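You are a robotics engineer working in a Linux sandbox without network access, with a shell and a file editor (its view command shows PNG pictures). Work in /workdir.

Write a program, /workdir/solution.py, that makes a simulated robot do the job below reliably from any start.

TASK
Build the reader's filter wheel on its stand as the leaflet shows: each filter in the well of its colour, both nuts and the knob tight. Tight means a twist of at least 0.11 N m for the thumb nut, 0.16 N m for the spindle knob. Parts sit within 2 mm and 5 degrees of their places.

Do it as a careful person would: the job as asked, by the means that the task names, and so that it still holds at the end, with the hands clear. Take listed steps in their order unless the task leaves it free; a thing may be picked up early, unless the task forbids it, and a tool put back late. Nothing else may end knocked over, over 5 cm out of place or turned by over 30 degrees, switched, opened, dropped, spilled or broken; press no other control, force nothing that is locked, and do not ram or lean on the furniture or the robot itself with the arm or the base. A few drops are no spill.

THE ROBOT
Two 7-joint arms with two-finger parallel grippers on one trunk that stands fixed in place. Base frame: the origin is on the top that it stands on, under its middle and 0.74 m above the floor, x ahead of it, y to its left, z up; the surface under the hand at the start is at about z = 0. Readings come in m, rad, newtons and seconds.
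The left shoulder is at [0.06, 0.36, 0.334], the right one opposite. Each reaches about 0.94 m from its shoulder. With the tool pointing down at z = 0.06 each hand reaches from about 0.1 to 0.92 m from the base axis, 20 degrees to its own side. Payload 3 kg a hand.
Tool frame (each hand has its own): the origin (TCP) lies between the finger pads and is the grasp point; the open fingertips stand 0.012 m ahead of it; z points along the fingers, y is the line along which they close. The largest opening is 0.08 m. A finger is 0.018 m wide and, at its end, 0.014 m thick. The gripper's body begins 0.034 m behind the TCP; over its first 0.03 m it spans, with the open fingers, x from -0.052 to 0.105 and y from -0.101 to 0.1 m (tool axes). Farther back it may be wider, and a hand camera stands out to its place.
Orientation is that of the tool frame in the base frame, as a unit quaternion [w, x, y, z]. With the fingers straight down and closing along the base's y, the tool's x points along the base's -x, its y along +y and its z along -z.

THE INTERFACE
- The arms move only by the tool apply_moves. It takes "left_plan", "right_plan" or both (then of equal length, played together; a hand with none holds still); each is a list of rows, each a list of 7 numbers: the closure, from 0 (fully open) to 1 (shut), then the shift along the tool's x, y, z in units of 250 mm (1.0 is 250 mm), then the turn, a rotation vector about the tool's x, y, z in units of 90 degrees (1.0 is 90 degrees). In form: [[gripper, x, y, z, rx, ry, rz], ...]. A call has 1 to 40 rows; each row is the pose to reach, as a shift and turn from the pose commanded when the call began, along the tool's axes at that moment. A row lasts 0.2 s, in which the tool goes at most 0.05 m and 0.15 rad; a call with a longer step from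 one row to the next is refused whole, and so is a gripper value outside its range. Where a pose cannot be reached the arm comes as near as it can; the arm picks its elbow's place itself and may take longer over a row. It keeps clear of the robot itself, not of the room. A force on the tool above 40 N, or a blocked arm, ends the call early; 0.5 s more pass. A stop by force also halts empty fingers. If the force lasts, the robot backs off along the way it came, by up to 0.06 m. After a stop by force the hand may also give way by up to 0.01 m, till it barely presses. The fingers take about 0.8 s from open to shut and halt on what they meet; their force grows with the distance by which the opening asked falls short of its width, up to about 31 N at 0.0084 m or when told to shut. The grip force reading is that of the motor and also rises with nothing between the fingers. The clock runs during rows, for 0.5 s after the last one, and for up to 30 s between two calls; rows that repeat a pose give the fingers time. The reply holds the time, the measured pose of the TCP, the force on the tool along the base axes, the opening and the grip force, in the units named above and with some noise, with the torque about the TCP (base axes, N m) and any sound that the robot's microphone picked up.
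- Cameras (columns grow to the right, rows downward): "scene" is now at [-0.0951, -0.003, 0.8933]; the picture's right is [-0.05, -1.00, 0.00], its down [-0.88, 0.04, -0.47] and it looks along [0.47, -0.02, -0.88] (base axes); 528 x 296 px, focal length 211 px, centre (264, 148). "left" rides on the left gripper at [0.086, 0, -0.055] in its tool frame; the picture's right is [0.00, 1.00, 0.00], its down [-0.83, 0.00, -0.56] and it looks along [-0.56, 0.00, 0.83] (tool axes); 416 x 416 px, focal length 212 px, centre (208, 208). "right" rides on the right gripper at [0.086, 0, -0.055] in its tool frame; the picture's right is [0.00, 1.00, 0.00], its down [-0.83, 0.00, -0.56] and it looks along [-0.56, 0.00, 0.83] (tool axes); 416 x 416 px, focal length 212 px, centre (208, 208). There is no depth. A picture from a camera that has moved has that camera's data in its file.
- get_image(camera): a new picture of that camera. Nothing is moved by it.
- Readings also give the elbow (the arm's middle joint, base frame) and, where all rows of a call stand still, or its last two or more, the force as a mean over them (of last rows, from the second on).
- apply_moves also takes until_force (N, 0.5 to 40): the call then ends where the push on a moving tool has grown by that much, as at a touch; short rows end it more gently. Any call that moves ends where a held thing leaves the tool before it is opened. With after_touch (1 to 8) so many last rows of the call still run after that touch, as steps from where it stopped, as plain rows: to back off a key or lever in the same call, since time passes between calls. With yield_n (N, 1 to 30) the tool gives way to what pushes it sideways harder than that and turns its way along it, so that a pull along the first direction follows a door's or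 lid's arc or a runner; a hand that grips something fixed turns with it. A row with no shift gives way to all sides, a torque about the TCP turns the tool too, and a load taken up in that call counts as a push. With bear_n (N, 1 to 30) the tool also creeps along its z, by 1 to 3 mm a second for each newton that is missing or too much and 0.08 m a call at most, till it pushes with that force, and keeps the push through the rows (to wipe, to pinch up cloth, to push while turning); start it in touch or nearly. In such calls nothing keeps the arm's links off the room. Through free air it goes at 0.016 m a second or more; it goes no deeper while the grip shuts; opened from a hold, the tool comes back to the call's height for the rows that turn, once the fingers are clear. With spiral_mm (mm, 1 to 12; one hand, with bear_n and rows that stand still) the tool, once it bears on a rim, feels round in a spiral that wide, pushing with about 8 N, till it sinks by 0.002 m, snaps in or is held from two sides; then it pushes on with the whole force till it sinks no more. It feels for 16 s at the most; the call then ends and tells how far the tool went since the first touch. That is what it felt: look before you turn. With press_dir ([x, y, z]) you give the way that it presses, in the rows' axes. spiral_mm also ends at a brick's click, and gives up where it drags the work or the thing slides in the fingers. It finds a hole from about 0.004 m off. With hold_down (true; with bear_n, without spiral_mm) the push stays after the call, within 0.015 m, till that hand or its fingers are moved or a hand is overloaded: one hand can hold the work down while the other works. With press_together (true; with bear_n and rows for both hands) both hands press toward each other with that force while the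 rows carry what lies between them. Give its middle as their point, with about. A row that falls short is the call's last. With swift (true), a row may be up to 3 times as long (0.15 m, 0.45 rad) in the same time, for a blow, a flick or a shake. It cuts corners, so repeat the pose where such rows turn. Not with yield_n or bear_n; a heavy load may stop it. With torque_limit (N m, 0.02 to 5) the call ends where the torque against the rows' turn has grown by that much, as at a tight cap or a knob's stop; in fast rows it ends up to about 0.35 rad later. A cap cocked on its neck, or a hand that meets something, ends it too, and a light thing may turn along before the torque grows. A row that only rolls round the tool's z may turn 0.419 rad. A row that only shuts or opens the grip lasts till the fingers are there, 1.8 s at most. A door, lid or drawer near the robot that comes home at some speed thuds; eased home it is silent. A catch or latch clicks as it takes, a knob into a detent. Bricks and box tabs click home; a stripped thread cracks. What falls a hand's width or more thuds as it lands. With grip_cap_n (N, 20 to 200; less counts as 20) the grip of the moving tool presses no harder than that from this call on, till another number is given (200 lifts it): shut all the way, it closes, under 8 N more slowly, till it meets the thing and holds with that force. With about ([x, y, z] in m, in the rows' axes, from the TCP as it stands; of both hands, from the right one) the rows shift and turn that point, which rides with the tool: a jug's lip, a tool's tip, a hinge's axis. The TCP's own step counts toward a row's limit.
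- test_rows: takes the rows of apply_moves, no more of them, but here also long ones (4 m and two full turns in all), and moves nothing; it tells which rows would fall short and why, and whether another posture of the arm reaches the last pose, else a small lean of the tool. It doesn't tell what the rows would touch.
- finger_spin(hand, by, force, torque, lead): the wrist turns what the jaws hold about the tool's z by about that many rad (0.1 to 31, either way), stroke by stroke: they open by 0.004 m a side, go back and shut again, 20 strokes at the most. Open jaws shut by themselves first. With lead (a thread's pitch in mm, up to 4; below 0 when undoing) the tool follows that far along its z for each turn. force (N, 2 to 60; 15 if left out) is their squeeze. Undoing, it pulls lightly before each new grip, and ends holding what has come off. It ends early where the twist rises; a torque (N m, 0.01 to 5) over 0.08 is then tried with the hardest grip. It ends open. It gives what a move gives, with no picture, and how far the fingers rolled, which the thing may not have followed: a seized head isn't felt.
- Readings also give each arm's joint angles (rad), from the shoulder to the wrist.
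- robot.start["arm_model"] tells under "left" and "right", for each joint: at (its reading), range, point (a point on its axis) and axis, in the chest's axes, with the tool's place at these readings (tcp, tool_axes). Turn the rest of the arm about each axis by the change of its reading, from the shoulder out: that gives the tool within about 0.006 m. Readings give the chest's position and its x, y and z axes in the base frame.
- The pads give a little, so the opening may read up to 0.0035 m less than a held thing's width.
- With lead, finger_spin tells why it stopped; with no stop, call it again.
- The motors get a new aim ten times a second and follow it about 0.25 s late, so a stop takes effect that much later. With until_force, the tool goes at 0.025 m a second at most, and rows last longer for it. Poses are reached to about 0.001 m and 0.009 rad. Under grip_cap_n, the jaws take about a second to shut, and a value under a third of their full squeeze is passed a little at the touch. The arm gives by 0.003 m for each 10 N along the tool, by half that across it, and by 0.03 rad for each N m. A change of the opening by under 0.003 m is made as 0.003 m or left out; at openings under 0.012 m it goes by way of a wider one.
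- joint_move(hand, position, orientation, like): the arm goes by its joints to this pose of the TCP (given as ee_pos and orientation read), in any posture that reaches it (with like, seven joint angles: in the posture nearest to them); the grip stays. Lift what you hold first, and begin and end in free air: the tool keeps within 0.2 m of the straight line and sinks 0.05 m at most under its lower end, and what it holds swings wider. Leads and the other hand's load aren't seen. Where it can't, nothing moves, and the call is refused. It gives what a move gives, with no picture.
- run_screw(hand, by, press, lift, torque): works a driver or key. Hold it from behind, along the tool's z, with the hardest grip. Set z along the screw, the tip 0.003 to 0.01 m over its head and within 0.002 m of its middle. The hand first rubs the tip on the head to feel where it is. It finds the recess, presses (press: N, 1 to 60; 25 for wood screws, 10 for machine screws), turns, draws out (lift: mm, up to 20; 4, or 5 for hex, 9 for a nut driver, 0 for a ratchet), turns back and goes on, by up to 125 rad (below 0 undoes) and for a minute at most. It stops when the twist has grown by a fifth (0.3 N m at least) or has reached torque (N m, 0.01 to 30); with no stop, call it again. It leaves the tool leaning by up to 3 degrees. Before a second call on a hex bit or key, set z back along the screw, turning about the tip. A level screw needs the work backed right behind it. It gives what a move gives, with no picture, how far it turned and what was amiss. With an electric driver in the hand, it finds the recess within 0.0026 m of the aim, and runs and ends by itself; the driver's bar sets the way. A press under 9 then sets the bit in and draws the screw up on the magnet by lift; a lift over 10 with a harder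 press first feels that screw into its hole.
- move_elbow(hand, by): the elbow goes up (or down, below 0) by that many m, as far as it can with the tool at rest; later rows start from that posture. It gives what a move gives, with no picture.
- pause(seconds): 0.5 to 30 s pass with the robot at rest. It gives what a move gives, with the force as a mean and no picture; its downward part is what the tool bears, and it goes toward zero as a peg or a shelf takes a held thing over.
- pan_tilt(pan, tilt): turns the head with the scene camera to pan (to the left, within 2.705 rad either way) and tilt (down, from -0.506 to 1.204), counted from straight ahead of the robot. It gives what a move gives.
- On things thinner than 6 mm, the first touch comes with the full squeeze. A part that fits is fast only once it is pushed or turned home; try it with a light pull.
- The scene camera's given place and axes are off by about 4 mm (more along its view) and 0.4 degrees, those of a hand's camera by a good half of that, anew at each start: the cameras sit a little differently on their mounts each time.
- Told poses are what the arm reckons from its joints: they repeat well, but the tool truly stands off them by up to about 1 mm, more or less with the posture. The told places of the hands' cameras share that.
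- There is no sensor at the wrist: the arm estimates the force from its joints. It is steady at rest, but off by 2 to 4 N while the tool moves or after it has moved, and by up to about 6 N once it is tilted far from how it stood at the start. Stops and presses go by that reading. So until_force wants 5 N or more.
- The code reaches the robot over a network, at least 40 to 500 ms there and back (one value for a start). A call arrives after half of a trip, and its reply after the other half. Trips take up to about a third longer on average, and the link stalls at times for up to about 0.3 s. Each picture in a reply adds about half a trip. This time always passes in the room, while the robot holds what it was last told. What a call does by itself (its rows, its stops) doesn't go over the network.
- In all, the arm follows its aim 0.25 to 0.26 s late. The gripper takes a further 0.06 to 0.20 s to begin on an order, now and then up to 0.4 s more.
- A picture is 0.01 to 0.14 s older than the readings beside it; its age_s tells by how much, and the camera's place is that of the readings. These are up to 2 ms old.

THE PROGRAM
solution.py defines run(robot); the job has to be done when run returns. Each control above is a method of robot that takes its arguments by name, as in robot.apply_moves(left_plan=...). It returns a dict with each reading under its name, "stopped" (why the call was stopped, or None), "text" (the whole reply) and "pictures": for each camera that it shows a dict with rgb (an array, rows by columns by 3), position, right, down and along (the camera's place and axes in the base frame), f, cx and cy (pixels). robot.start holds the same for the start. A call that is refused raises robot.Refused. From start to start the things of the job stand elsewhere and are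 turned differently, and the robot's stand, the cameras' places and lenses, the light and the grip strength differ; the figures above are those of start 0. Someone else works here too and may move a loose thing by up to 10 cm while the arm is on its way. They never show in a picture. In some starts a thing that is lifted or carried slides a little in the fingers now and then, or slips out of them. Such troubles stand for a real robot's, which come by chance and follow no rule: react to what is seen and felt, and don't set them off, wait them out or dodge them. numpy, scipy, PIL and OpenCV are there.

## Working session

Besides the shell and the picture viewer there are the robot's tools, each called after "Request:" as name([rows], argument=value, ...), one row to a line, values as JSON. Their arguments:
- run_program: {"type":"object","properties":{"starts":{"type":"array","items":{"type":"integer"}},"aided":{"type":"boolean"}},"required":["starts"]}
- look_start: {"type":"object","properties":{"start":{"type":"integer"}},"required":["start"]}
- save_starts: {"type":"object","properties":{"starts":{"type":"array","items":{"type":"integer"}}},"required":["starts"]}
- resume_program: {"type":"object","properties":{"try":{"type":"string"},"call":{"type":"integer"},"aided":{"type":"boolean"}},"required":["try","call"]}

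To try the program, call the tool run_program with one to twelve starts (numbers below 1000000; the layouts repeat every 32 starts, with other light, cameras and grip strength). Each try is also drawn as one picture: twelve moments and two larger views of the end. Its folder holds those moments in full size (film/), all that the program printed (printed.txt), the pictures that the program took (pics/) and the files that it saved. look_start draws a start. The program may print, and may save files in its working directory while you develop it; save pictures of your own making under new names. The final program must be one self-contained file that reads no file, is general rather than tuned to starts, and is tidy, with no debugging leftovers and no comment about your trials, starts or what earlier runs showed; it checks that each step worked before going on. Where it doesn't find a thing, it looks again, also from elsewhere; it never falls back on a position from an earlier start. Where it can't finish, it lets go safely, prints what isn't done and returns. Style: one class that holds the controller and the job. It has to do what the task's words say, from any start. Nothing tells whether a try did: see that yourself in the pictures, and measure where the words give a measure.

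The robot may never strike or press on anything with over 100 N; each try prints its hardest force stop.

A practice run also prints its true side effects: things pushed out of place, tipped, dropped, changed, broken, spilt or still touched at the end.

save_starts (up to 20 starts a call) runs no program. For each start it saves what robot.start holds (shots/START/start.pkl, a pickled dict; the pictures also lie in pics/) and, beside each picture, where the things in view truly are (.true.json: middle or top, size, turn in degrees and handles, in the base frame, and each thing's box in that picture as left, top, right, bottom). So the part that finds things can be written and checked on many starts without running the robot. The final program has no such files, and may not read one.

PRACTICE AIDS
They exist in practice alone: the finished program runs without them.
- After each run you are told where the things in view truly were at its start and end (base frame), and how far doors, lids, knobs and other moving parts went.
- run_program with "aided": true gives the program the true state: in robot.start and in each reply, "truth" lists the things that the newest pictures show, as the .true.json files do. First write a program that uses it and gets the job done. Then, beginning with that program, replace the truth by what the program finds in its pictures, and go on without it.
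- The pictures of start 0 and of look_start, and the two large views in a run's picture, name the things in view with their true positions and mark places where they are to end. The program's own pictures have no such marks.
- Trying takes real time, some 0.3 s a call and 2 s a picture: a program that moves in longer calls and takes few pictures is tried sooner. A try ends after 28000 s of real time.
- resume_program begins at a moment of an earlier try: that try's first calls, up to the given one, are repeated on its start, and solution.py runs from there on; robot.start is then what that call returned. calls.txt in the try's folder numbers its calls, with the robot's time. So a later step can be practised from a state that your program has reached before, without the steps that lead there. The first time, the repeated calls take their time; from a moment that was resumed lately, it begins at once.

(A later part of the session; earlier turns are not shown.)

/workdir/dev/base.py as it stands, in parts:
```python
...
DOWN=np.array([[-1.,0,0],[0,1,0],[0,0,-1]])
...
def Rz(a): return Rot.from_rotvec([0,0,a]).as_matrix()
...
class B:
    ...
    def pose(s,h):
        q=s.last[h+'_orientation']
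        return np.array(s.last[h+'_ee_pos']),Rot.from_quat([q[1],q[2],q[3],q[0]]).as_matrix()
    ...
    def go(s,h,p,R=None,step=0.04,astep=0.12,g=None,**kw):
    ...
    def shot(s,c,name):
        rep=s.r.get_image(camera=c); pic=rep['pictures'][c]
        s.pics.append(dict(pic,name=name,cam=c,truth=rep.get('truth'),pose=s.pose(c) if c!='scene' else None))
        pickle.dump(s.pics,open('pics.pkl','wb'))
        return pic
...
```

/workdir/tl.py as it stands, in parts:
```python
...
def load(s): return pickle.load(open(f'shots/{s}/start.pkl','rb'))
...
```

View /workdir/v/a.png

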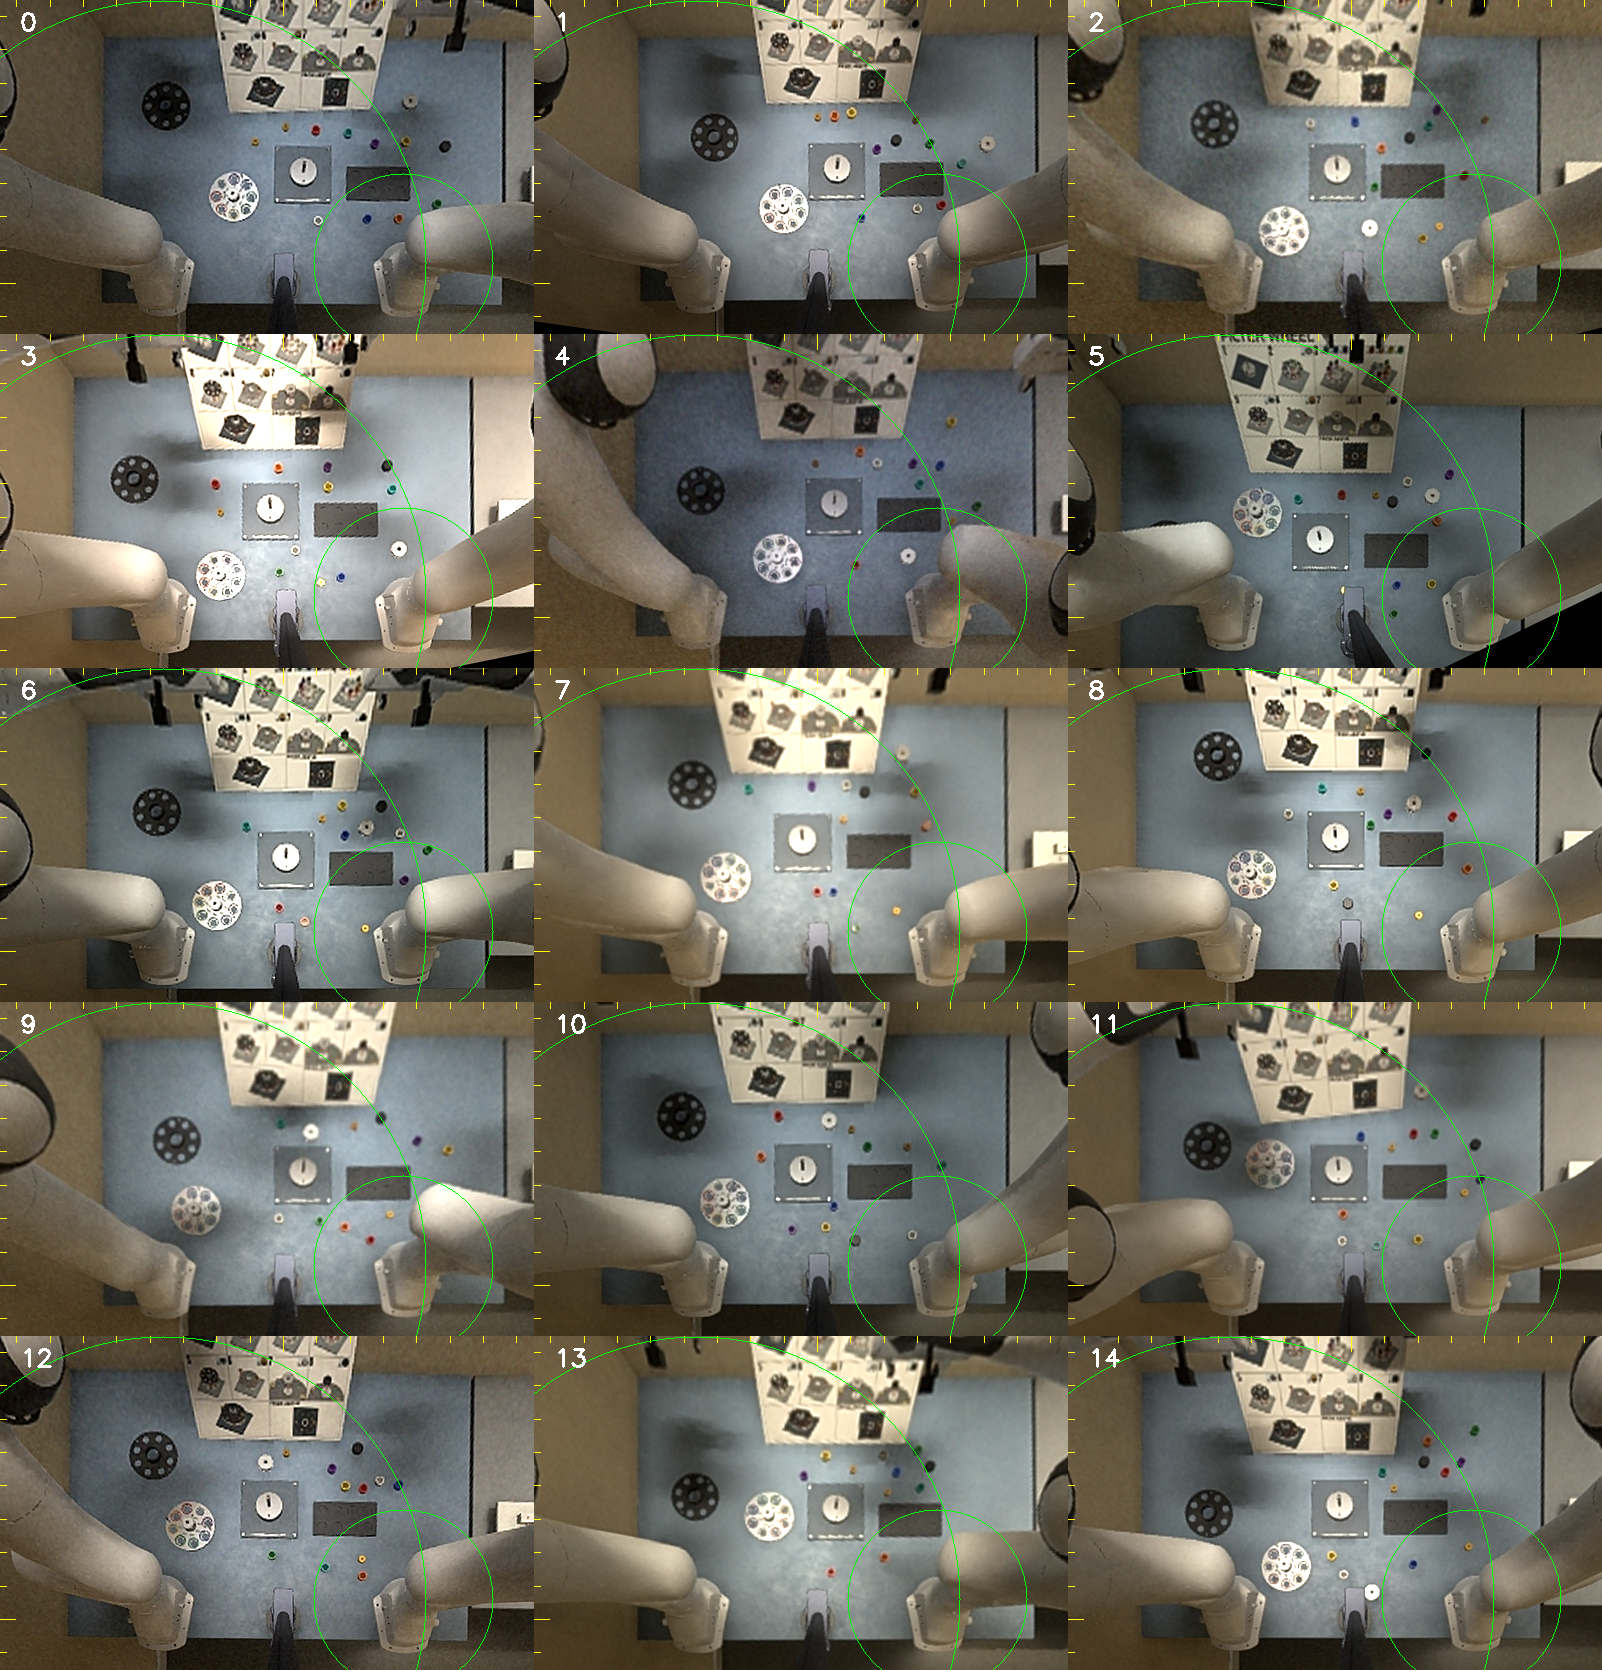

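```bash
cd /workdir; cat > dev/ik.py <<'E'
def wrap(a): return (a+np.pi)%(2*np.pi)-np.pi
def turn_between(a,b,ax): return np.arctan2(np.cross(a,b)@ax,a@b)
LIM=np.array([[-2.86234, 2.86234], [-1.72788, 1.72788], [-2.86234, 2.86234], [0.10472, 3.03687], [-2.86234, 2.86234], [-0.57596, 3.12414], [-3.64774, 2.07694]])
def ik(hand,p,yaw,swing):
    S=np.array([0.06,0.36 if hand=='left' else -0.36,0.3342]); Z=np.array([0,0,1.])
    az=np.arctan2(p[1]-S[1],p[0]-S[0]); psi=az+swing
    h=np.array([np.cos(psi),np.sin(psi),0]); W=np.asarray(p)+0.207*Z-0.088*h
    d=np.linalg.norm(W-S); u=(W-S)/d
    L1,L2=np.hypot(.0825,.316),np.hypot(.0825,.384); a1,a2=np.arctan2(.0825,.316),np.arctan2(.0825,.384)
    c=(d*d-L1*L1-L2*L2)/(2*L1*L2)
    if abs(c)>1: return None
    g=np.arccos(c); q4=g+a1+a2; A=a1+np.arctan2(L2*np.sin(g),L1+L2*np.cos(g)); beta=q4-A
    m=np.hypot(u@h,u[2])
    if np.cos(beta)>m: return None
    t=np.arctan2(-u[2],u@h)+np.arccos(np.cos(beta)/m)
    a5=np.cos(t)*h-np.sin(t)*Z; v=(a5-u*np.cos(beta))/np.sin(beta)
    a3=u*np.cos(A)-v*np.sin(A); n4=np.cross(u,v); n6=np.cross(Z,h)
    best=None
    for sg in (1,-1):
        q1=np.arctan2(sg*a3[1],sg*a3[0]); q3=turn_between(np.array([-np.sin(q1),np.cos(q1),0]),n4,a3)
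        if best is None or abs(q3)<abs(best[2]): best=(q1,sg*np.arccos(a3[2]),q3)
    q=np.array([*best,q4,turn_between(n4,n6,a5),turn_between(a5,-Z,n6),wrap(psi-yaw+0.785)-0.785])
    if hand=='left': q[[0,2,4]]*=-1
    E=S+0.316*a3+0.0825*np.cross(n4,a3)
    return q,E,W
def posture(hand,p,yaw):
    best=None
    for sw in np.arange(-2.4,2.41,0.1):
        r=ik(hand,p,yaw,sw)
        if r is None: continue
        q,E,W=r; m=np.minimum(q-LIM[:,0],LIM[:,1]-q).min()
        if m<0.03: continue
        c=abs(sw)+10*max(0,0.12-m)+30*max(0,E[1]-0.42)+30*max(0,0.25-np.hypot(E[0]+0.05,E[1]))
        if best is None or c<best[0]: best=(c,sw,q,E)
    return best
E
python3 -c "
import sys; sys.path.insert(0,'dev')
from tl import *; from kin import *
exec(open('dev/ik.py').read())
np.set_printoptions(precision=3,suppress=True,linewidth=150)
d=load(0)
for h,p in [('right',[0.335,-0.05,0.1]),('right',[0.244,-0.454,0.012]),('right',[0.244,-0.454,0.08]),('right',[0.283,-0.406,0.012]),('right',[0.283,-0.406,0.08]),('right',[0.2,-0.339,0.012]),('left',[0.2,-0.339,0.012]),('left',[0.223,0.555,0.02]),('left',[0.223,0.555,0.1]),('left',[0.317,0.438,0.1]),('left',[0.235,0.1,0.14]),('left',[0.016,-0.122,0.012]),('right',[0.016,-0.122,0.012]),('right',[0.08,-0.05,0.012]),('left',[0.08,0.03,0.012]),('right',[0.08,0.03,0.012])]:
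    b=posture(h,np.array(p),0)
    if b is None: print(h,p,None); continue
    a=Arm(d,h); f=a.fk(b[2]); print(h,p,round(b[0],2),round(b[1],2),b[2],b[3],(f[0]-p).round(3),f[1][:,0].round(2))
"
```

```text
right [0.335, -0.05, 0.1] 0.0 0.0 [ 0.845  0.11   0.     2.68  -0.     0.351  0.845] [ 0.138 -0.273  0.639] [ 0. -0. -0.] [-1. -0.  0.]
right [0.244, -0.454, 0.012] None
right [0.244, -0.454, 0.08] None
right [0.283, -0.406, 0.012] 1.78 1.0 [ 0.553  0.584 -0.937  2.995 -1.146 -0.51   0.797] [ 0.278 -0.304  0.571] [ 0. -0.  0.] [-1. -0.  0.]
right [0.283, -0.406, 0.08] None
right [0.2, -0.339, 0.012] None
left [0.2, -0.339, 0.012] 0.3 -0.3 [ 0.992  1.044  0.485  1.421 -0.583  0.822 -1.673] [0.197 0.08  0.43 ] [ 0. -0.  0.] [ 0.98 -0.2   0.  ]
left [0.223, 0.555, 0.02] 2.57 -1.2 [-0.228  0.483 -0.885  2.891 -1.391 -0.374 -0.325] [0.234 0.466 0.59 ] [-0. -0. -0.] [-0.8   0.61  0.  ]
left [0.223, 0.555, 0.1] None
left [0.317, 0.438, 0.1] 5.12 0.9 [ 1.791  1.223 -1.525  2.995  1.563  1.22   1.195] [0.075 0.051 0.438] [-0. -0. -0.] [ 0.73 -0.68  0.  ]
left [0.235, 0.1, 0.14] 0.7 0.7 [-0.043 -0.665  1.283  2.913  1.038  0.757 -0.278] [-0.113  0.273  0.597] [ 0. -0.  0.] [-0.85  0.53 -0.  ]
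left [0.016, -0.122, 0.012] 0.7 -0.7 [ 0.869  0.668  0.658  2.317 -1.     0.467 -2.362] [0.181 0.139 0.542] [ 0. -0. -0.] [-0.01 -1.    0.  ]
right [0.016, -0.122, 0.012] 2.32 -1.1 [ 1.011  0.585  0.935  2.936  1.243 -0.488  0.654] [ 0.118 -0.142  0.571] [ 0. -0. -0.] [-1. -0. -0.]
right [0.08, -0.05, 0.012] 0.92 0.0 [ 1.506  0.315 -0.     2.92  -0.    -0.094  1.506] [ 0.071 -0.184  0.609] [ 0. -0.  0.] [-1. -0. -0.]
left [0.08, 0.03, 0.012] 0.8 -0.8 [ 1.191  0.358  0.082  2.768 -1.042  0.033 -2.31 ] [0.123 0.183 0.601] [ 0. -0. -0.] [ 0.09 -1.    0.  ]
right [0.08, 0.03, 0.012] 0.98 0.4 [ 1.274  0.395  0.127  2.666 -0.53   0.097  1.92 ] [ 0.108 -0.168  0.594] [ 0. -0. -0.] [-1. -0. -0.]
```

```bash
cd /workdir; cat > dev/ik.py <<'E'
def wrap(a): return (a+np.pi)%(2*np.pi)-np.pi
def turn_between(a,b,ax): return np.arctan2(np.cross(a,b)@ax,a@b)
LIM=np.array([[-2.86234, 2.86234], [-1.72788, 1.72788], [-2.86234, 2.86234], [0.10472, 3.03687], [-2.86234, 2.86234], [-0.57596, 3.12414], [-3.64774, 2.07694]])
def ik(hand,p,yaw,swing,branch=1):
    S=np.array([0.06,0.36 if hand=='left' else -0.36,0.3342]); Z=np.array([0,0,1.])
    az=np.arctan2(p[1]-S[1],p[0]-S[0]); psi=az+swing
    h=np.array([np.cos(psi),np.sin(psi),0]); W=np.asarray(p)+0.207*Z-0.088*h
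    d=np.linalg.norm(W-S); u=(W-S)/d
    L1,L2=np.hypot(.0825,.316),np.hypot(.0825,.384); a1,a2=np.arctan2(.0825,.316),np.arctan2(.0825,.384)
    c=(d*d-L1*L1-L2*L2)/(2*L1*L2)
    if abs(c)>1: return None
    g=np.arccos(c); q4=g+a1+a2; A=a1+np.arctan2(L2*np.sin(g),L1+L2*np.cos(g)); beta=q4-A
    m=np.hypot(u@h,u[2])
    if np.cos(beta)>m: return None
    t=np.arctan2(-u[2],u@h)+branch*np.arccos(np.cos(beta)/m)
    a5=np.cos(t)*h-np.sin(t)*Z; v=(a5-u*np.cos(beta))/np.sin(beta)
    a3=u*np.cos(A)-v*np.sin(A); n4=np.cross(u,v); n6=np.cross(Z,h)
    best=None
    for sg in (1,-1):
        q1=np.arctan2(sg*a3[1],sg*a3[0]); q3=turn_between(np.array([-np.sin(q1),np.cos(q1),0]),n4,a3)
        if best is None or abs(q3)<abs(best[2]): best=(q1,sg*np.arccos(a3[2]),q3)
    q=np.array([*best,q4,turn_between(n4,n6,a5),turn_between(a5,-Z,n6),psi-yaw])
    if hand=='left': q[[0,2,4,6]]*=-1
    q[6]=wrap(q[6]+0.785)-0.785
    E=S+0.316*a3+0.0825*np.cross(n4,a3)
    return q,E,W
def posture(hand,p,yaw,show=False):
    best=None
    for br in (1,-1):
      for sw in np.arange(-3.1,3.11,0.1):
        r=ik(hand,p,yaw,sw,br)
        if r is None: continue
        q,E,W=r; m=np.minimum(q-LIM[:,0],LIM[:,1]-q).min()
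        if m<0.02: continue
        if show: print('    ',br,round(sw,1),q,E,W)
        c=abs(sw)+10*max(0,0.12-m)+30*max(0,E[1]-0.42)+30*max(0,0.25-np.hypot(E[0]+0.05,E[1]))+10*max(0,0.35-E[2])
        if best is None or c<best[0]: best=(c,sw,q,E)
    return best
E
python3 -c "
import sys; sys.path.insert(0,'dev')
from tl import *; from kin import *
exec(open('dev/ik.py').read())
np.set_printoptions(precision=2,suppress=True,linewidth=150)
d=load(0)
for h,p in [('right',[0.244,-0.454,0.012]),('right',[0.244,-0.454,0.06])]: print(p); posture(h,np.array(p),0,True)
for h,p in [('right',[0.283,-0.406,0.012]),('right',[0.283,-0.406,0.08]),('right',[0.2,-0.339,0.012]),('left',[0.2,-0.339,0.012]),('left',[0.223,0.555,0.02]),('left',[0.223,0.555,0.1]),('left',[0.317,0.438,0.1]),('left',[0.235,0.1,0.14]),('left',[0.016,-0.122,0.012]),('right',[0.016,-0.122,0.012]),('right',[0.08,-0.05,0.012]),('left',[0.08,0.03,0.012]),('right',[0.08,0.03,0.012])]:
    b=posture(h,np.array(p),0)
    if b is None: print(h,p,None); continue
    a=Arm(d,h); f=a.fk(b[2]); print(h,p,round(b[0],2),round(b[1],2),b[2],b[3],(f[0]-p).round(3),f[1][:,0].round(2))
"
```

```text
[0.244, -0.454, 0.012]
     -1 -2.7 [-0.38  0.37  0.04  2.73  2.83 -0.04 -3.17] [ 0.24 -0.43  0.6 ] [ 0.33 -0.46  0.22]
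     -1 -2.6 [-0.36  0.37  0.04  2.74  2.75 -0.04 -3.07] [ 0.24 -0.42  0.6 ] [ 0.33 -0.45  0.22]
     -1 -2.5 [-0.33  0.36  0.04  2.75  2.68 -0.03 -2.97] [ 0.24 -0.42  0.6 ] [ 0.33 -0.44  0.22]
     -1 -2.4 [-0.29  0.36  0.03  2.76  2.61 -0.02 -2.87] [ 0.24 -0.41  0.6 ] [ 0.33 -0.43  0.22]
     -1 -2.3 [-0.25  0.35  0.02  2.78  2.54 -0.01 -2.77] [ 0.24 -0.4   0.6 ] [ 0.33 -0.42  0.22]
     -1 -2.2 [-0.2   0.35  0.    2.79  2.47 -0.   -2.67] [ 0.24 -0.4   0.6 ] [ 0.32 -0.41  0.22]
     -1 -2.1 [-0.14  0.34 -0.03  2.81  2.4   0.02 -2.57] [ 0.24 -0.39  0.6 ] [ 0.32 -0.41  0.22]
     -1 -2.0 [-0.07  0.34 -0.08  2.83  2.33  0.03 -2.47] [ 0.24 -0.38  0.6 ] [ 0.31 -0.4   0.22]
     -1 -1.9 [ 0.02  0.34 -0.14  2.85  2.26  0.06 -2.37] [ 0.24 -0.37  0.61] [ 0.31 -0.39  0.22]
     -1 -1.8 [ 0.14  0.34 -0.23  2.87  2.19  0.09 -2.27] [ 0.24 -0.35  0.61] [ 0.3  -0.39  0.22]
     -1 -1.7 [ 0.28  0.34 -0.34  2.89  2.13  0.13 -2.17] [ 0.24 -0.34  0.61] [ 0.29 -0.38  0.22]
     -1 -1.6 [ 0.46  0.36 -0.48  2.91  2.07  0.19 -2.07] [ 0.24 -0.31  0.6 ] [ 0.29 -0.38  0.22]
     -1 -1.5 [ 0.67  0.4  -0.64  2.93  2.03  0.26 -1.97] [ 0.24 -0.28  0.6 ] [ 0.28 -0.37  0.22]
     -1 -1.4 [ 0.88  0.47 -0.8   2.95  1.99  0.36 -1.87] [ 0.23 -0.25  0.59] [ 0.27 -0.37  0.22]
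     -1 -1.3 [ 1.09  0.58 -0.93  2.98  1.97  0.49 -1.77] [ 0.22 -0.2   0.57] [ 0.26 -0.37  0.22]
     -1 -1.2 [ 1.27  0.73 -1.02  3.    1.97  0.66 -1.67] [ 0.2  -0.15  0.54] [ 0.25 -0.37  0.22]
     -1 1.2 [-2.22  0.73  1.02  3.   -1.97  0.66  0.73] [-0.03 -0.6   0.54] [ 0.18 -0.51  0.22]
     -1 1.3 [-2.03  0.58  0.93  2.98 -1.97  0.49  0.83] [ 0.02 -0.58  0.57] [ 0.18 -0.52  0.22]
     -1 1.4 [-1.83  0.47  0.8   2.95 -1.99  0.36  0.93] [ 0.07 -0.56  0.59] [ 0.19 -0.52  0.22]
     -1 1.5 [-1.61  0.4   0.64  2.93 -2.03  0.26  1.03] [ 0.1  -0.55  0.6 ] [ 0.2  -0.53  0.22]
     -1 1.6 [-1.41  0.36  0.48  2.91 -2.07  0.19  1.13] [ 0.13 -0.53  0.6 ] [ 0.21 -0.53  0.22]
     -1 1.7 [-1.23  0.34  0.34  2.89 -2.13  0.13  1.23] [ 0.15 -0.52  0.61] [ 0.21 -0.54  0.22]
     -1 1.8 [-1.08  0.34  0.23  2.87 -2.19  0.09  1.33] [ 0.16 -0.51  0.61] [ 0.22 -0.54  0.22]
     -1 1.9 [-0.97  0.34  0.14  2.85 -2.26  0.06  1.43] [ 0.17 -0.5   0.61] [ 0.23 -0.54  0.22]
     -1 2.0 [-0.87  0.34  0.08  2.83 -2.33  0.03  1.53] [ 0.18 -0.5   0.6 ] [ 0.24 -0.54  0.22]
     -1 2.1 [-0.8   0.34  0.03  2.81 -2.4   0.02  1.63] [ 0.19 -0.49  0.6 ] [ 0.25 -0.54  0.22]
     -1 2.2 [-0.74  0.35 -0.    2.79 -2.47 -0.    1.73] [ 0.2  -0.49  0.6 ] [ 0.26 -0.54  0.22]
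     -1 2.3 [-0.69  0.35 -0.02  2.78 -2.54 -0.01  1.83] [ 0.2  -0.48  0.6 ] [ 0.27 -0.54  0.22]
     -1 2.4 [-0.65  0.36 -0.03  2.76 -2.61 -0.02  1.93] [ 0.21 -0.48  0.6 ] [ 0.27 -0.54  0.22]
     -1 2.5 [-0.62  0.36 -0.04  2.75 -2.68 -0.03  2.03] [ 0.21 -0.47  0.6 ] [ 0.28 -0.53  0.22]
[0.244, -0.454, 0.06]
     -1 -2.7 [-0.68  0.19  0.33  2.78  2.81 -0.19 -3.17] [ 0.18 -0.43  0.63] [ 0.33 -0.46  0.27]
     -1 -2.6 [-0.72  0.19  0.4   2.79  2.74 -0.19 -3.07] [ 0.18 -0.43  0.63] [ 0.33 -0.45  0.27]
     -1 -2.5 [-0.77  0.19  0.47  2.8   2.66 -0.19 -2.97] [ 0.18 -0.43  0.63] [ 0.33 -0.44  0.27]
     -1 -2.4 [-0.82  0.2   0.55  2.81  2.58 -0.19 -2.87] [ 0.18 -0.43  0.63] [ 0.33 -0.43  0.27]
     -1 -2.3 [-0.87  0.2   0.63  2.83  2.51 -0.19 -2.77] [ 0.18 -0.43  0.63] [ 0.33 -0.42  0.27]
     -1 -2.2 [-0.93  0.2   0.7   2.84  2.43 -0.2  -2.67] [ 0.18 -0.43  0.63] [ 0.32 -0.41  0.27]
     -1 -2.1 [-0.98  0.2   0.78  2.86  2.35 -0.2  -2.57] [ 0.18 -0.43  0.63] [ 0.32 -0.41  0.27]
     -1 -2.0 [-1.04  0.2   0.86  2.88  2.27 -0.2  -2.47] [ 0.17 -0.43  0.63] [ 0.31 -0.4   0.27]
     -1 -1.9 [-1.1   0.21  0.94  2.9   2.18 -0.21 -2.37] [ 0.17 -0.43  0.63] [ 0.31 -0.39  0.27]
     -1 -1.8 [-1.17  0.22  1.02  2.92  2.1  -0.21 -2.27] [ 0.17 -0.43  0.63] [ 0.3  -0.39  0.27]
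     -1 -1.7 [-1.24  0.23  1.1   2.94  2.01 -0.22 -2.17] [ 0.16 -0.44  0.63] [ 0.29 -0.38  0.27]
     -1 -1.6 [-1.31  0.24  1.18  2.96  1.92 -0.24 -2.07] [ 0.16 -0.44  0.63] [ 0.29 -0.38  0.27]
     -1 -1.5 [-1.4   0.28  1.26  2.99  1.82 -0.27 -1.97] [ 0.16 -0.46  0.63] [ 0.28 -0.37  0.27]
     -1 -1.4 [-1.5   0.36  1.35  3.01  1.7  -0.35 -1.87] [ 0.15 -0.48  0.62] [ 0.27 -0.37  0.27]
     -1 1.4 [ 0.55  0.36 -1.35  3.01 -1.7  -0.35  0.93] [ 0.21 -0.36  0.62] [ 0.19 -0.52  0.27]
     -1 1.5 [ 0.45  0.28 -1.26  2.99 -1.82 -0.27  1.03] [ 0.19 -0.38  0.63] [ 0.2  -0.53  0.27]
     -1 1.6 [ 0.37  0.24 -1.18  2.96 -1.92 -0.24  1.13] [ 0.19 -0.39  0.63] [ 0.21 -0.53  0.27]
     -1 1.7 [ 0.29  0.23 -1.1   2.94 -2.01 -0.22  1.23] [ 0.18 -0.4   0.63] [ 0.21 -0.54  0.27]
     -1 1.8 [ 0.22  0.22 -1.02  2.92 -2.1  -0.21  1.33] [ 0.18 -0.4   0.63] [ 0.22 -0.54  0.27]
     -1 1.9 [ 0.16  0.21 -0.94  2.9  -2.18 -0.21  1.43] [ 0.18 -0.41  0.63] [ 0.23 -0.54  0.27]
     -1 2.0 [ 0.1   0.2  -0.86  2.88 -2.27 -0.2   1.53] [ 0.18 -0.41  0.63] [ 0.24 -0.54  0.27]
     -1 2.1 [ 0.04  0.2  -0.78  2.86 -2.35 -0.2   1.63] [ 0.18 -0.41  0.63] [ 0.25 -0.54  0.27]
     -1 2.2 [-0.02  0.2  -0.7   2.84 -2.43 -0.2   1.73] [ 0.18 -0.42  0.63] [ 0.26 -0.54  0.27]
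     -1 2.3 [-0.07  0.2  -0.63  2.83 -2.51 -0.19  1.83] [ 0.18 -0.42  0.63] [ 0.27 -0.54  0.27]
     -1 2.4 [-0.12  0.2  -0.55  2.81 -2.58 -0.19  1.93] [ 0.18 -0.42  0.63] [ 0.27 -0.54  0.27]
     -1 2.5 [-0.17  0.19 -0.47  2.8  -2.66 -0.19  2.03] [ 0.18 -0.42  0.63] [ 0.28 -0.53  0.27]
right [0.283, -0.406, 0.012] 1.37 1.3 [-1.64  0.54  0.89  2.92 -1.89  0.43  1.1 ] [ 0.11 -0.57  0.58] [ 0. -0. -0.] [-1. -0.  0.]
right [0.283, -0.406, 0.08] 1.8 -1.8 [-1.33  0.39  1.4   2.87  2.02 -0.43 -2.  ] [ 0.17 -0.47  0.62] [ 0. -0. -0.] [-1. -0.  0.]
right [0.2, -0.339, 0.012] 2.64 -2.4 [ 0.62  0.32 -0.17  2.94  2.71  0.12 -2.25] [ 0.21 -0.27  0.61] [ 0. -0.  0.] [-1. -0. -0.]
left [0.2, -0.339, 0.012] 0.3 -0.3 [ 0.99  1.04  0.49  1.42 -0.58  0.82  1.67] [0.2  0.08 0.43] [ 0. -0.  0.] [-1. -0. -0.]
left [0.223, 0.555, 0.02] 1.1 1.1 [ 0.88  0.87 -1.13  2.92  1.82  0.8  -1.97] [0.29 0.2  0.51] [ 0. -0. -0.] [-1. -0. -0.]
left [0.223, 0.555, 0.1] 2.23 -2.2 [ 0.22  0.33 -1.31  2.72 -2.34 -0.46  1.33] [0.2  0.41 0.63] [ 0. -0. -0.] [-1. -0. -0.]
left [0.317, 0.438, 0.1] 2.5 -2.2 [ 0.75  0.37 -1.25  2.67 -2.33 -0.49  1.91] [0.21 0.32 0.62] [ 0. -0. -0.] [-1. -0. -0.]
left [0.235, 0.1, 0.14] 0.7 0.7 [-0.04 -0.66  1.28  2.91  1.04  0.76  0.28] [-0.11  0.27  0.6 ] [ 0. -0.  0.] [-1. -0.  0.]
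left [0.016, -0.122, 0.012] 2.11 -0.3 [ 1.38  0.52  0.22  2.38 -0.41  0.27  1.96] [0.09 0.13 0.57] [ 0. -0.  0.] [-1. -0. -0.]
right [0.016, -0.122, 0.012] 1.2 1.2 [ 0.16  0.69  1.01  2.91 -1.85  0.6  -3.33] [ 0.28 -0.25  0.55] [ 0. -0. -0.] [-1. -0. -0.]
right [0.08, -0.05, 0.012] 0.92 0.0 [ 1.51  0.32 -0.    2.92 -0.   -0.09  1.51] [ 0.07 -0.18  0.61] [ 0. -0.  0.] [-1. -0. -0.]
left [0.08, 0.03, 0.012] 0.99 0.0 [ 1.51  0.33  0.    2.86  0.   -0.05  1.51] [0.07 0.18 0.61] [ 0. -0. -0.] [-1. -0. -0.]
right [0.08, 0.03, 0.012] 0.98 0.4 [ 1.27  0.4   0.13  2.67 -0.53  0.1   1.92] [ 0.11 -0.17  0.59] [ 0. -0. -0.] [-1. -0. -0.]
```

```bash
cd /workdir; cat dev/base.py dev/ik.py > solution.py; cat >> solution.py <<'E'
np.set_printoptions(precision=3,suppress=True,linewidth=170)
def quat(R):
    q=Rot.from_matrix(R).as_quat(); return [float(q[3]),*map(float,q[:3])]
def jm(b,h,p,yaw,q=None):
    p=np.array(p,float)
    if q is None: q=posture(h,p,yaw)[2]
    t0=b.last['t']
    try: b.last=b.r.joint_move(hand=h,position=[float(x) for x in p],orientation=quat(Rz(yaw)@DOWN),like=[float(x) for x in q])
    except b.r.Refused as e: print('REFUSED',h,p,yaw,q,e); return False
    P,R=b.pose(h)
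    print('jm',h,p,round(yaw,2),'dt %.1f'%(b.last['t']-t0),'err',(P-p)*1000,Rot.from_matrix(R@(Rz(yaw)@DOWN).T).as_rotvec(),'dq',np.array(b.last[h+'_joint angles'])-q,b.last['stopped'])
    return True
def test(b,h,p,yaw):
    rows=b.rows(h,p,Rz(yaw)@DOWN,step=1,astep=4)
    r=b.r.test_rows(**{h+'_plan':[[float(x) for x in r] for r in rows]})
    print('test',h,p,yaw,r['text'] if 'text' in r else r, [k for k in r.keys()][:4])
def view(b,h,c,yaw,back,z,name):
    p=np.array([c[0],c[1],z])+Rz(yaw)@[back,0,0]
    if jm(b,h,p,yaw): b.shot(h,name)
def run(robot):
    b=B(robot)
    T={}
    for t in robot.start['truth']: T.setdefault(t['name'],[]).append(t)
    jm(b,'left',[0.48,0.36,0.32],0); print(b.last['text'])
    jm(b,'right',[0.45,-0.3,0.2],0)
    for p in [[0.244,-0.454,0.012],[0.2,-0.339,0.012],[0.08,-0.05,0.012],[0.08,0.03,0.012],[0.016,-0.122,0.012]]:
        for y in (0,1.57): test(b,'right',p,y)
    S=[0.335,-0.05]
    for y in (0,-1.0,0.8,1.57,2.4,3.14,4.0):
        view(b,'right',S,y,0.0,0.125,'stand')
    for y in (3.14,1.57,0):
        view(b,'right',S,y,0.05,0.125,'stand')
    for y in (0,1.57,3.14):
        view(b,'right',S,y,-0.07,0.06,'stand')
        jm(b,'right',[*(np.array(S)+(Rz(y)@[-0.07,0,0])[:2]),0.15],y)
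    W=T['filter wheel'][0]['centre']
    for y in (3.14,2.4,1.57,0.8,0,-0.8):
        view(b,'right',W,y,0.01,0.075,'wheel')
    for y in (0,1.57):
        view(b,'right',W,y,0.05,0.09,'wheel')
    for y in (1.57,0):
        view(b,'right',W,y,-0.05,0.06,'wheel')
    jm(b,'right',[0.3,0.1,0.17],0)
    jm(b,'right',[0.4,-0.3,0.14],0); b.shot('right','survey')
    for g in (0.3,0.5,0.62,0.7,0.76,1.0,0):
        b.go('right',b.pose('right')[0],None,g=g); b.last=robot.pause(seconds=0.5); print(g,b.last['right_grip_width'],b.last['right_gripper_force']); b.shot('right','grip')
    for sw in (1.6,2.0):
      for y in (0,-0.5,1.1,2.67):
        p=np.array([0.244,-0.454,0.06])
        if jm(b,'right',p,y,ik('right',p,y,sw,-1)[0]):
            b.shot('right','near'); test(b,'right',[0.244,-0.454,0.012],y)
    jm(b,'right',[0.4,-0.45,0.2],0)
    P=T['retaining plate'][0]['centre']
    for y in (0,-0.8,-1.57,-2.4,0.8,1.57):
        view(b,'left',P,y,0.01,0.07,'plate')
    view(b,'left',P,0,0.05,0.09,'plate')
    view(b,'left',P,0,-0.05,0.05,'plate')
    jm(b,'left',[0.4,0.25,0.17],0)
    for y in (0,1.0,-0.8,-1.57,-2.4,-3.14):
        view(b,'left',S,y,0.0,0.125,'stand')
E
```

```text
(no output)
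```

Request:
run_program(starts=[0], aided=true)

```text
start 0: the program ran to its end; ended at 135 s after 129 calls; force stops 0; side effects: none; picture: runs/004_start0/film.png
truly, at the start (base frame, m): filter wheel middle [0.262, 0.15, 0.017], turned 157.0 degrees; optical filter middle [0.191, -0.1, 0.007], turned 121.0 degrees; optical filter middle [0.423, -0.268, 0.007], turned -132.0 degrees; optical filter middle [0.198, -0.247, 0.007], turned 71.0 degrees; optical filter middle [0.453, -0.189, 0.007], turned 47.0 degrees; optical filter middle [0.244, -0.454, 0.007], turned -144.0 degrees; optical filter middle [0.429, -0.36, 0.007], turned 171.0 degrees; optical filter middle [0.199, -0.339, 0.007], turned 50.0 degrees; optical filter middle [0.461, -0.093, 0.007], turned -24.0 degrees; retaining plate middle [0.535, 0.355, 0.008], turned 68.0 degrees; drive pulley middle [0.548, -0.372, 0.007], turned -92.0 degrees; thumb nut middle [0.424, 0.087, 0.007], turned -12.0 degrees; thumb nut middle [0.469, -0.003, 0.007], turned -77.0 degrees; spindle knob middle [0.414, -0.476, 0.01], turned -120.0 degrees; filter holder middle [0.305, -0.28, 0.004], turned -90.0 degrees; leaflet middle [0.617, -0.042, 0.133], turned -88.0 degrees
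truly, at the end (base frame, m): filter wheel middle [0.262, 0.15, 0.017], turned 157.0 degrees; optical filter middle [0.191, -0.1, 0.007], turned 121.0 degrees; optical filter middle [0.423, -0.268, 0.007], turned -132.0 degrees; optical filter middle [0.198, -0.247, 0.007], turned 71.0 degrees; optical filter middle [0.453, -0.189, 0.007], turned 47.0 degrees; optical filter middle [0.429, -0.36, 0.007], turned 171.0 degrees; optical filter middle [0.199, -0.339, 0.007], turned 50.0 degrees; optical filter middle [0.461, -0.093, 0.007], turned -24.0 degrees; retaining plate middle [0.535, 0.355, 0.008], turned 68.0 degrees; drive pulley middle [0.548, -0.372, 0.007], turned -92.0 degrees; thumb nut middle [0.424, 0.087, 0.007], turned -12.0 degrees; spindle knob middle [0.414, -0.476, 0.01], turned -120.0 degrees; filter holder middle [0.305, -0.28, 0.004], turned -90.0 degrees; leaflet middle [0.617, -0.042, 0.133], turned -88.0 degrees; manifold cover middle [0.295, -0.85, 0.026], turned -90.0 degrees
0.002  0.     0.001] dq [-0.018 -0.     0.033 -0.011 -0.042  0.002  0.056] None
test right [0.244, -0.454, 0.012] 2.67 every row is in reach ['stopped', 'text', 'every row is in reach', 'truth']
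jm right [ 0.4  -0.45  0.2 ] 0 dt 4.2 err [ 0.  -0.2 -0.2] [-0.004 -0.004 -0.002] dq [ 0.009 -0.002 -0.012  0.003 -0.01  -0.006  0.009] None
jm left [0.545 0.355 0.07 ] 0 dt 2.0 err [0.4 0.  0.3] [ 0.002  0.002 -0.004] dq [-0.    -0.002  0.    -0.002 -0.005  0.004  0.002] None
jm left [0.542 0.348 0.07 ] -0.8 dt 2.1 err [ 0.033 -0.026  0.1  ] [ 0.003  0.001 -0.001] dq [-0.011 -0.002  0.01  -0.001 -0.014  0.001  0.011] None
jm left [0.535 0.345 0.07 ] -1.57 dt 2.0 err [ 0.292  0.4   -0.4  ] [ 0.001 -0.001 -0.004] dq [-0.023  0.001  0.019 -0.001 -0.023 -0.     0.014] None
jm left [0.528 0.348 0.07 ] -2.4 dt 2.2 err [-0.526  0.055  0.1  ] [-0.001  0.002 -0.001] dq [-0.037 -0.002  0.033  0.    -0.026  0.002  0.017] None
jm left [0.542 0.362 0.07 ] 0.8 dt 5.2 err [ 0.033 -0.574  0.2  ] [ 0.002  0.001 -0.005] dq [ 0.012 -0.001 -0.009  0.    -0.     0.001 -0.001] None
jm left [0.535 0.365 0.07 ] 1.57 dt 2.1 err [0.092 0.1   0.3  ] [-0.001  0.001  0.001] dq [-0.012 -0.001  0.01  -0.002 -0.002  0.005  0.001] None
jm left [0.585 0.355 0.09 ] 0 dt 3.1 err [0.1 0.4 0. ] [-0.004  0.002  0.   ] dq [-0.027  0.001  0.024 -0.002 -0.012  0.004  0.006] None
jm left [0.485 0.355 0.05 ] 0 dt 1.6 err [-0.1  0.  -0.4] [-0.004  0.     0.002] dq [-0.028  0.001  0.023 -0.    -0.014  0.001  0.009] None
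jm left [0.4  0.25 0.17] 0 dt 1.9 err [-0.6  0.  -0.4] [-0.004  0.     0.002] dq [-0.035 -0.002  0.038  0.002  0.024  0.    -0.016] None
jm left [ 0.335 -0.05   0.125] 0 dt 2.0 err [-0.5  0.   0.2] [-0.004  0.002  0.002] dq [-0.02  -0.001  0.019  0.001 -0.002 -0.002  0.003] None
jm left [ 0.335 -0.05   0.125] 1.0 dt 2.3 err [ 0.1 -0.2  0.5] [ 0.001 -0.002  0.002] dq [-0.062 -0.006  0.058  0.002 -0.032 -0.003  0.026] None
jm left [ 0.335 -0.05   0.125] -0.8 dt 3.3 err [ 0.3 -0.4  0. ] [-0.002  0.001  0.001] dq [-0.008  0.001  0.007  0.     0.002 -0.001 -0.004] None
jm left [ 0.335 -0.05   0.125] -1.57 dt 2.1 err [-0.2 -0.1  0.1] [ 0.001  0.004 -0.004] dq [-0.06   0.001  0.058 -0.002 -0.019  0.005  0.011] None
jm left [ 0.335 -0.05   0.125] -2.4 dt 2.1 err [0.3 0.2 0. ] [-0.005  0.002 -0.003] dq [-0.088 -0.001  0.084  0.001 -0.026 -0.004  0.013] None
jm left [ 0.335 -0.05   0.125] -3.14 dt 2.0 err [-0.2 -0.5 -0.4] [ 0.002 -0.004 -0.002] dq [-0.057  0.001  0.056  0.    -0.031 -0.001  0.024] None
```

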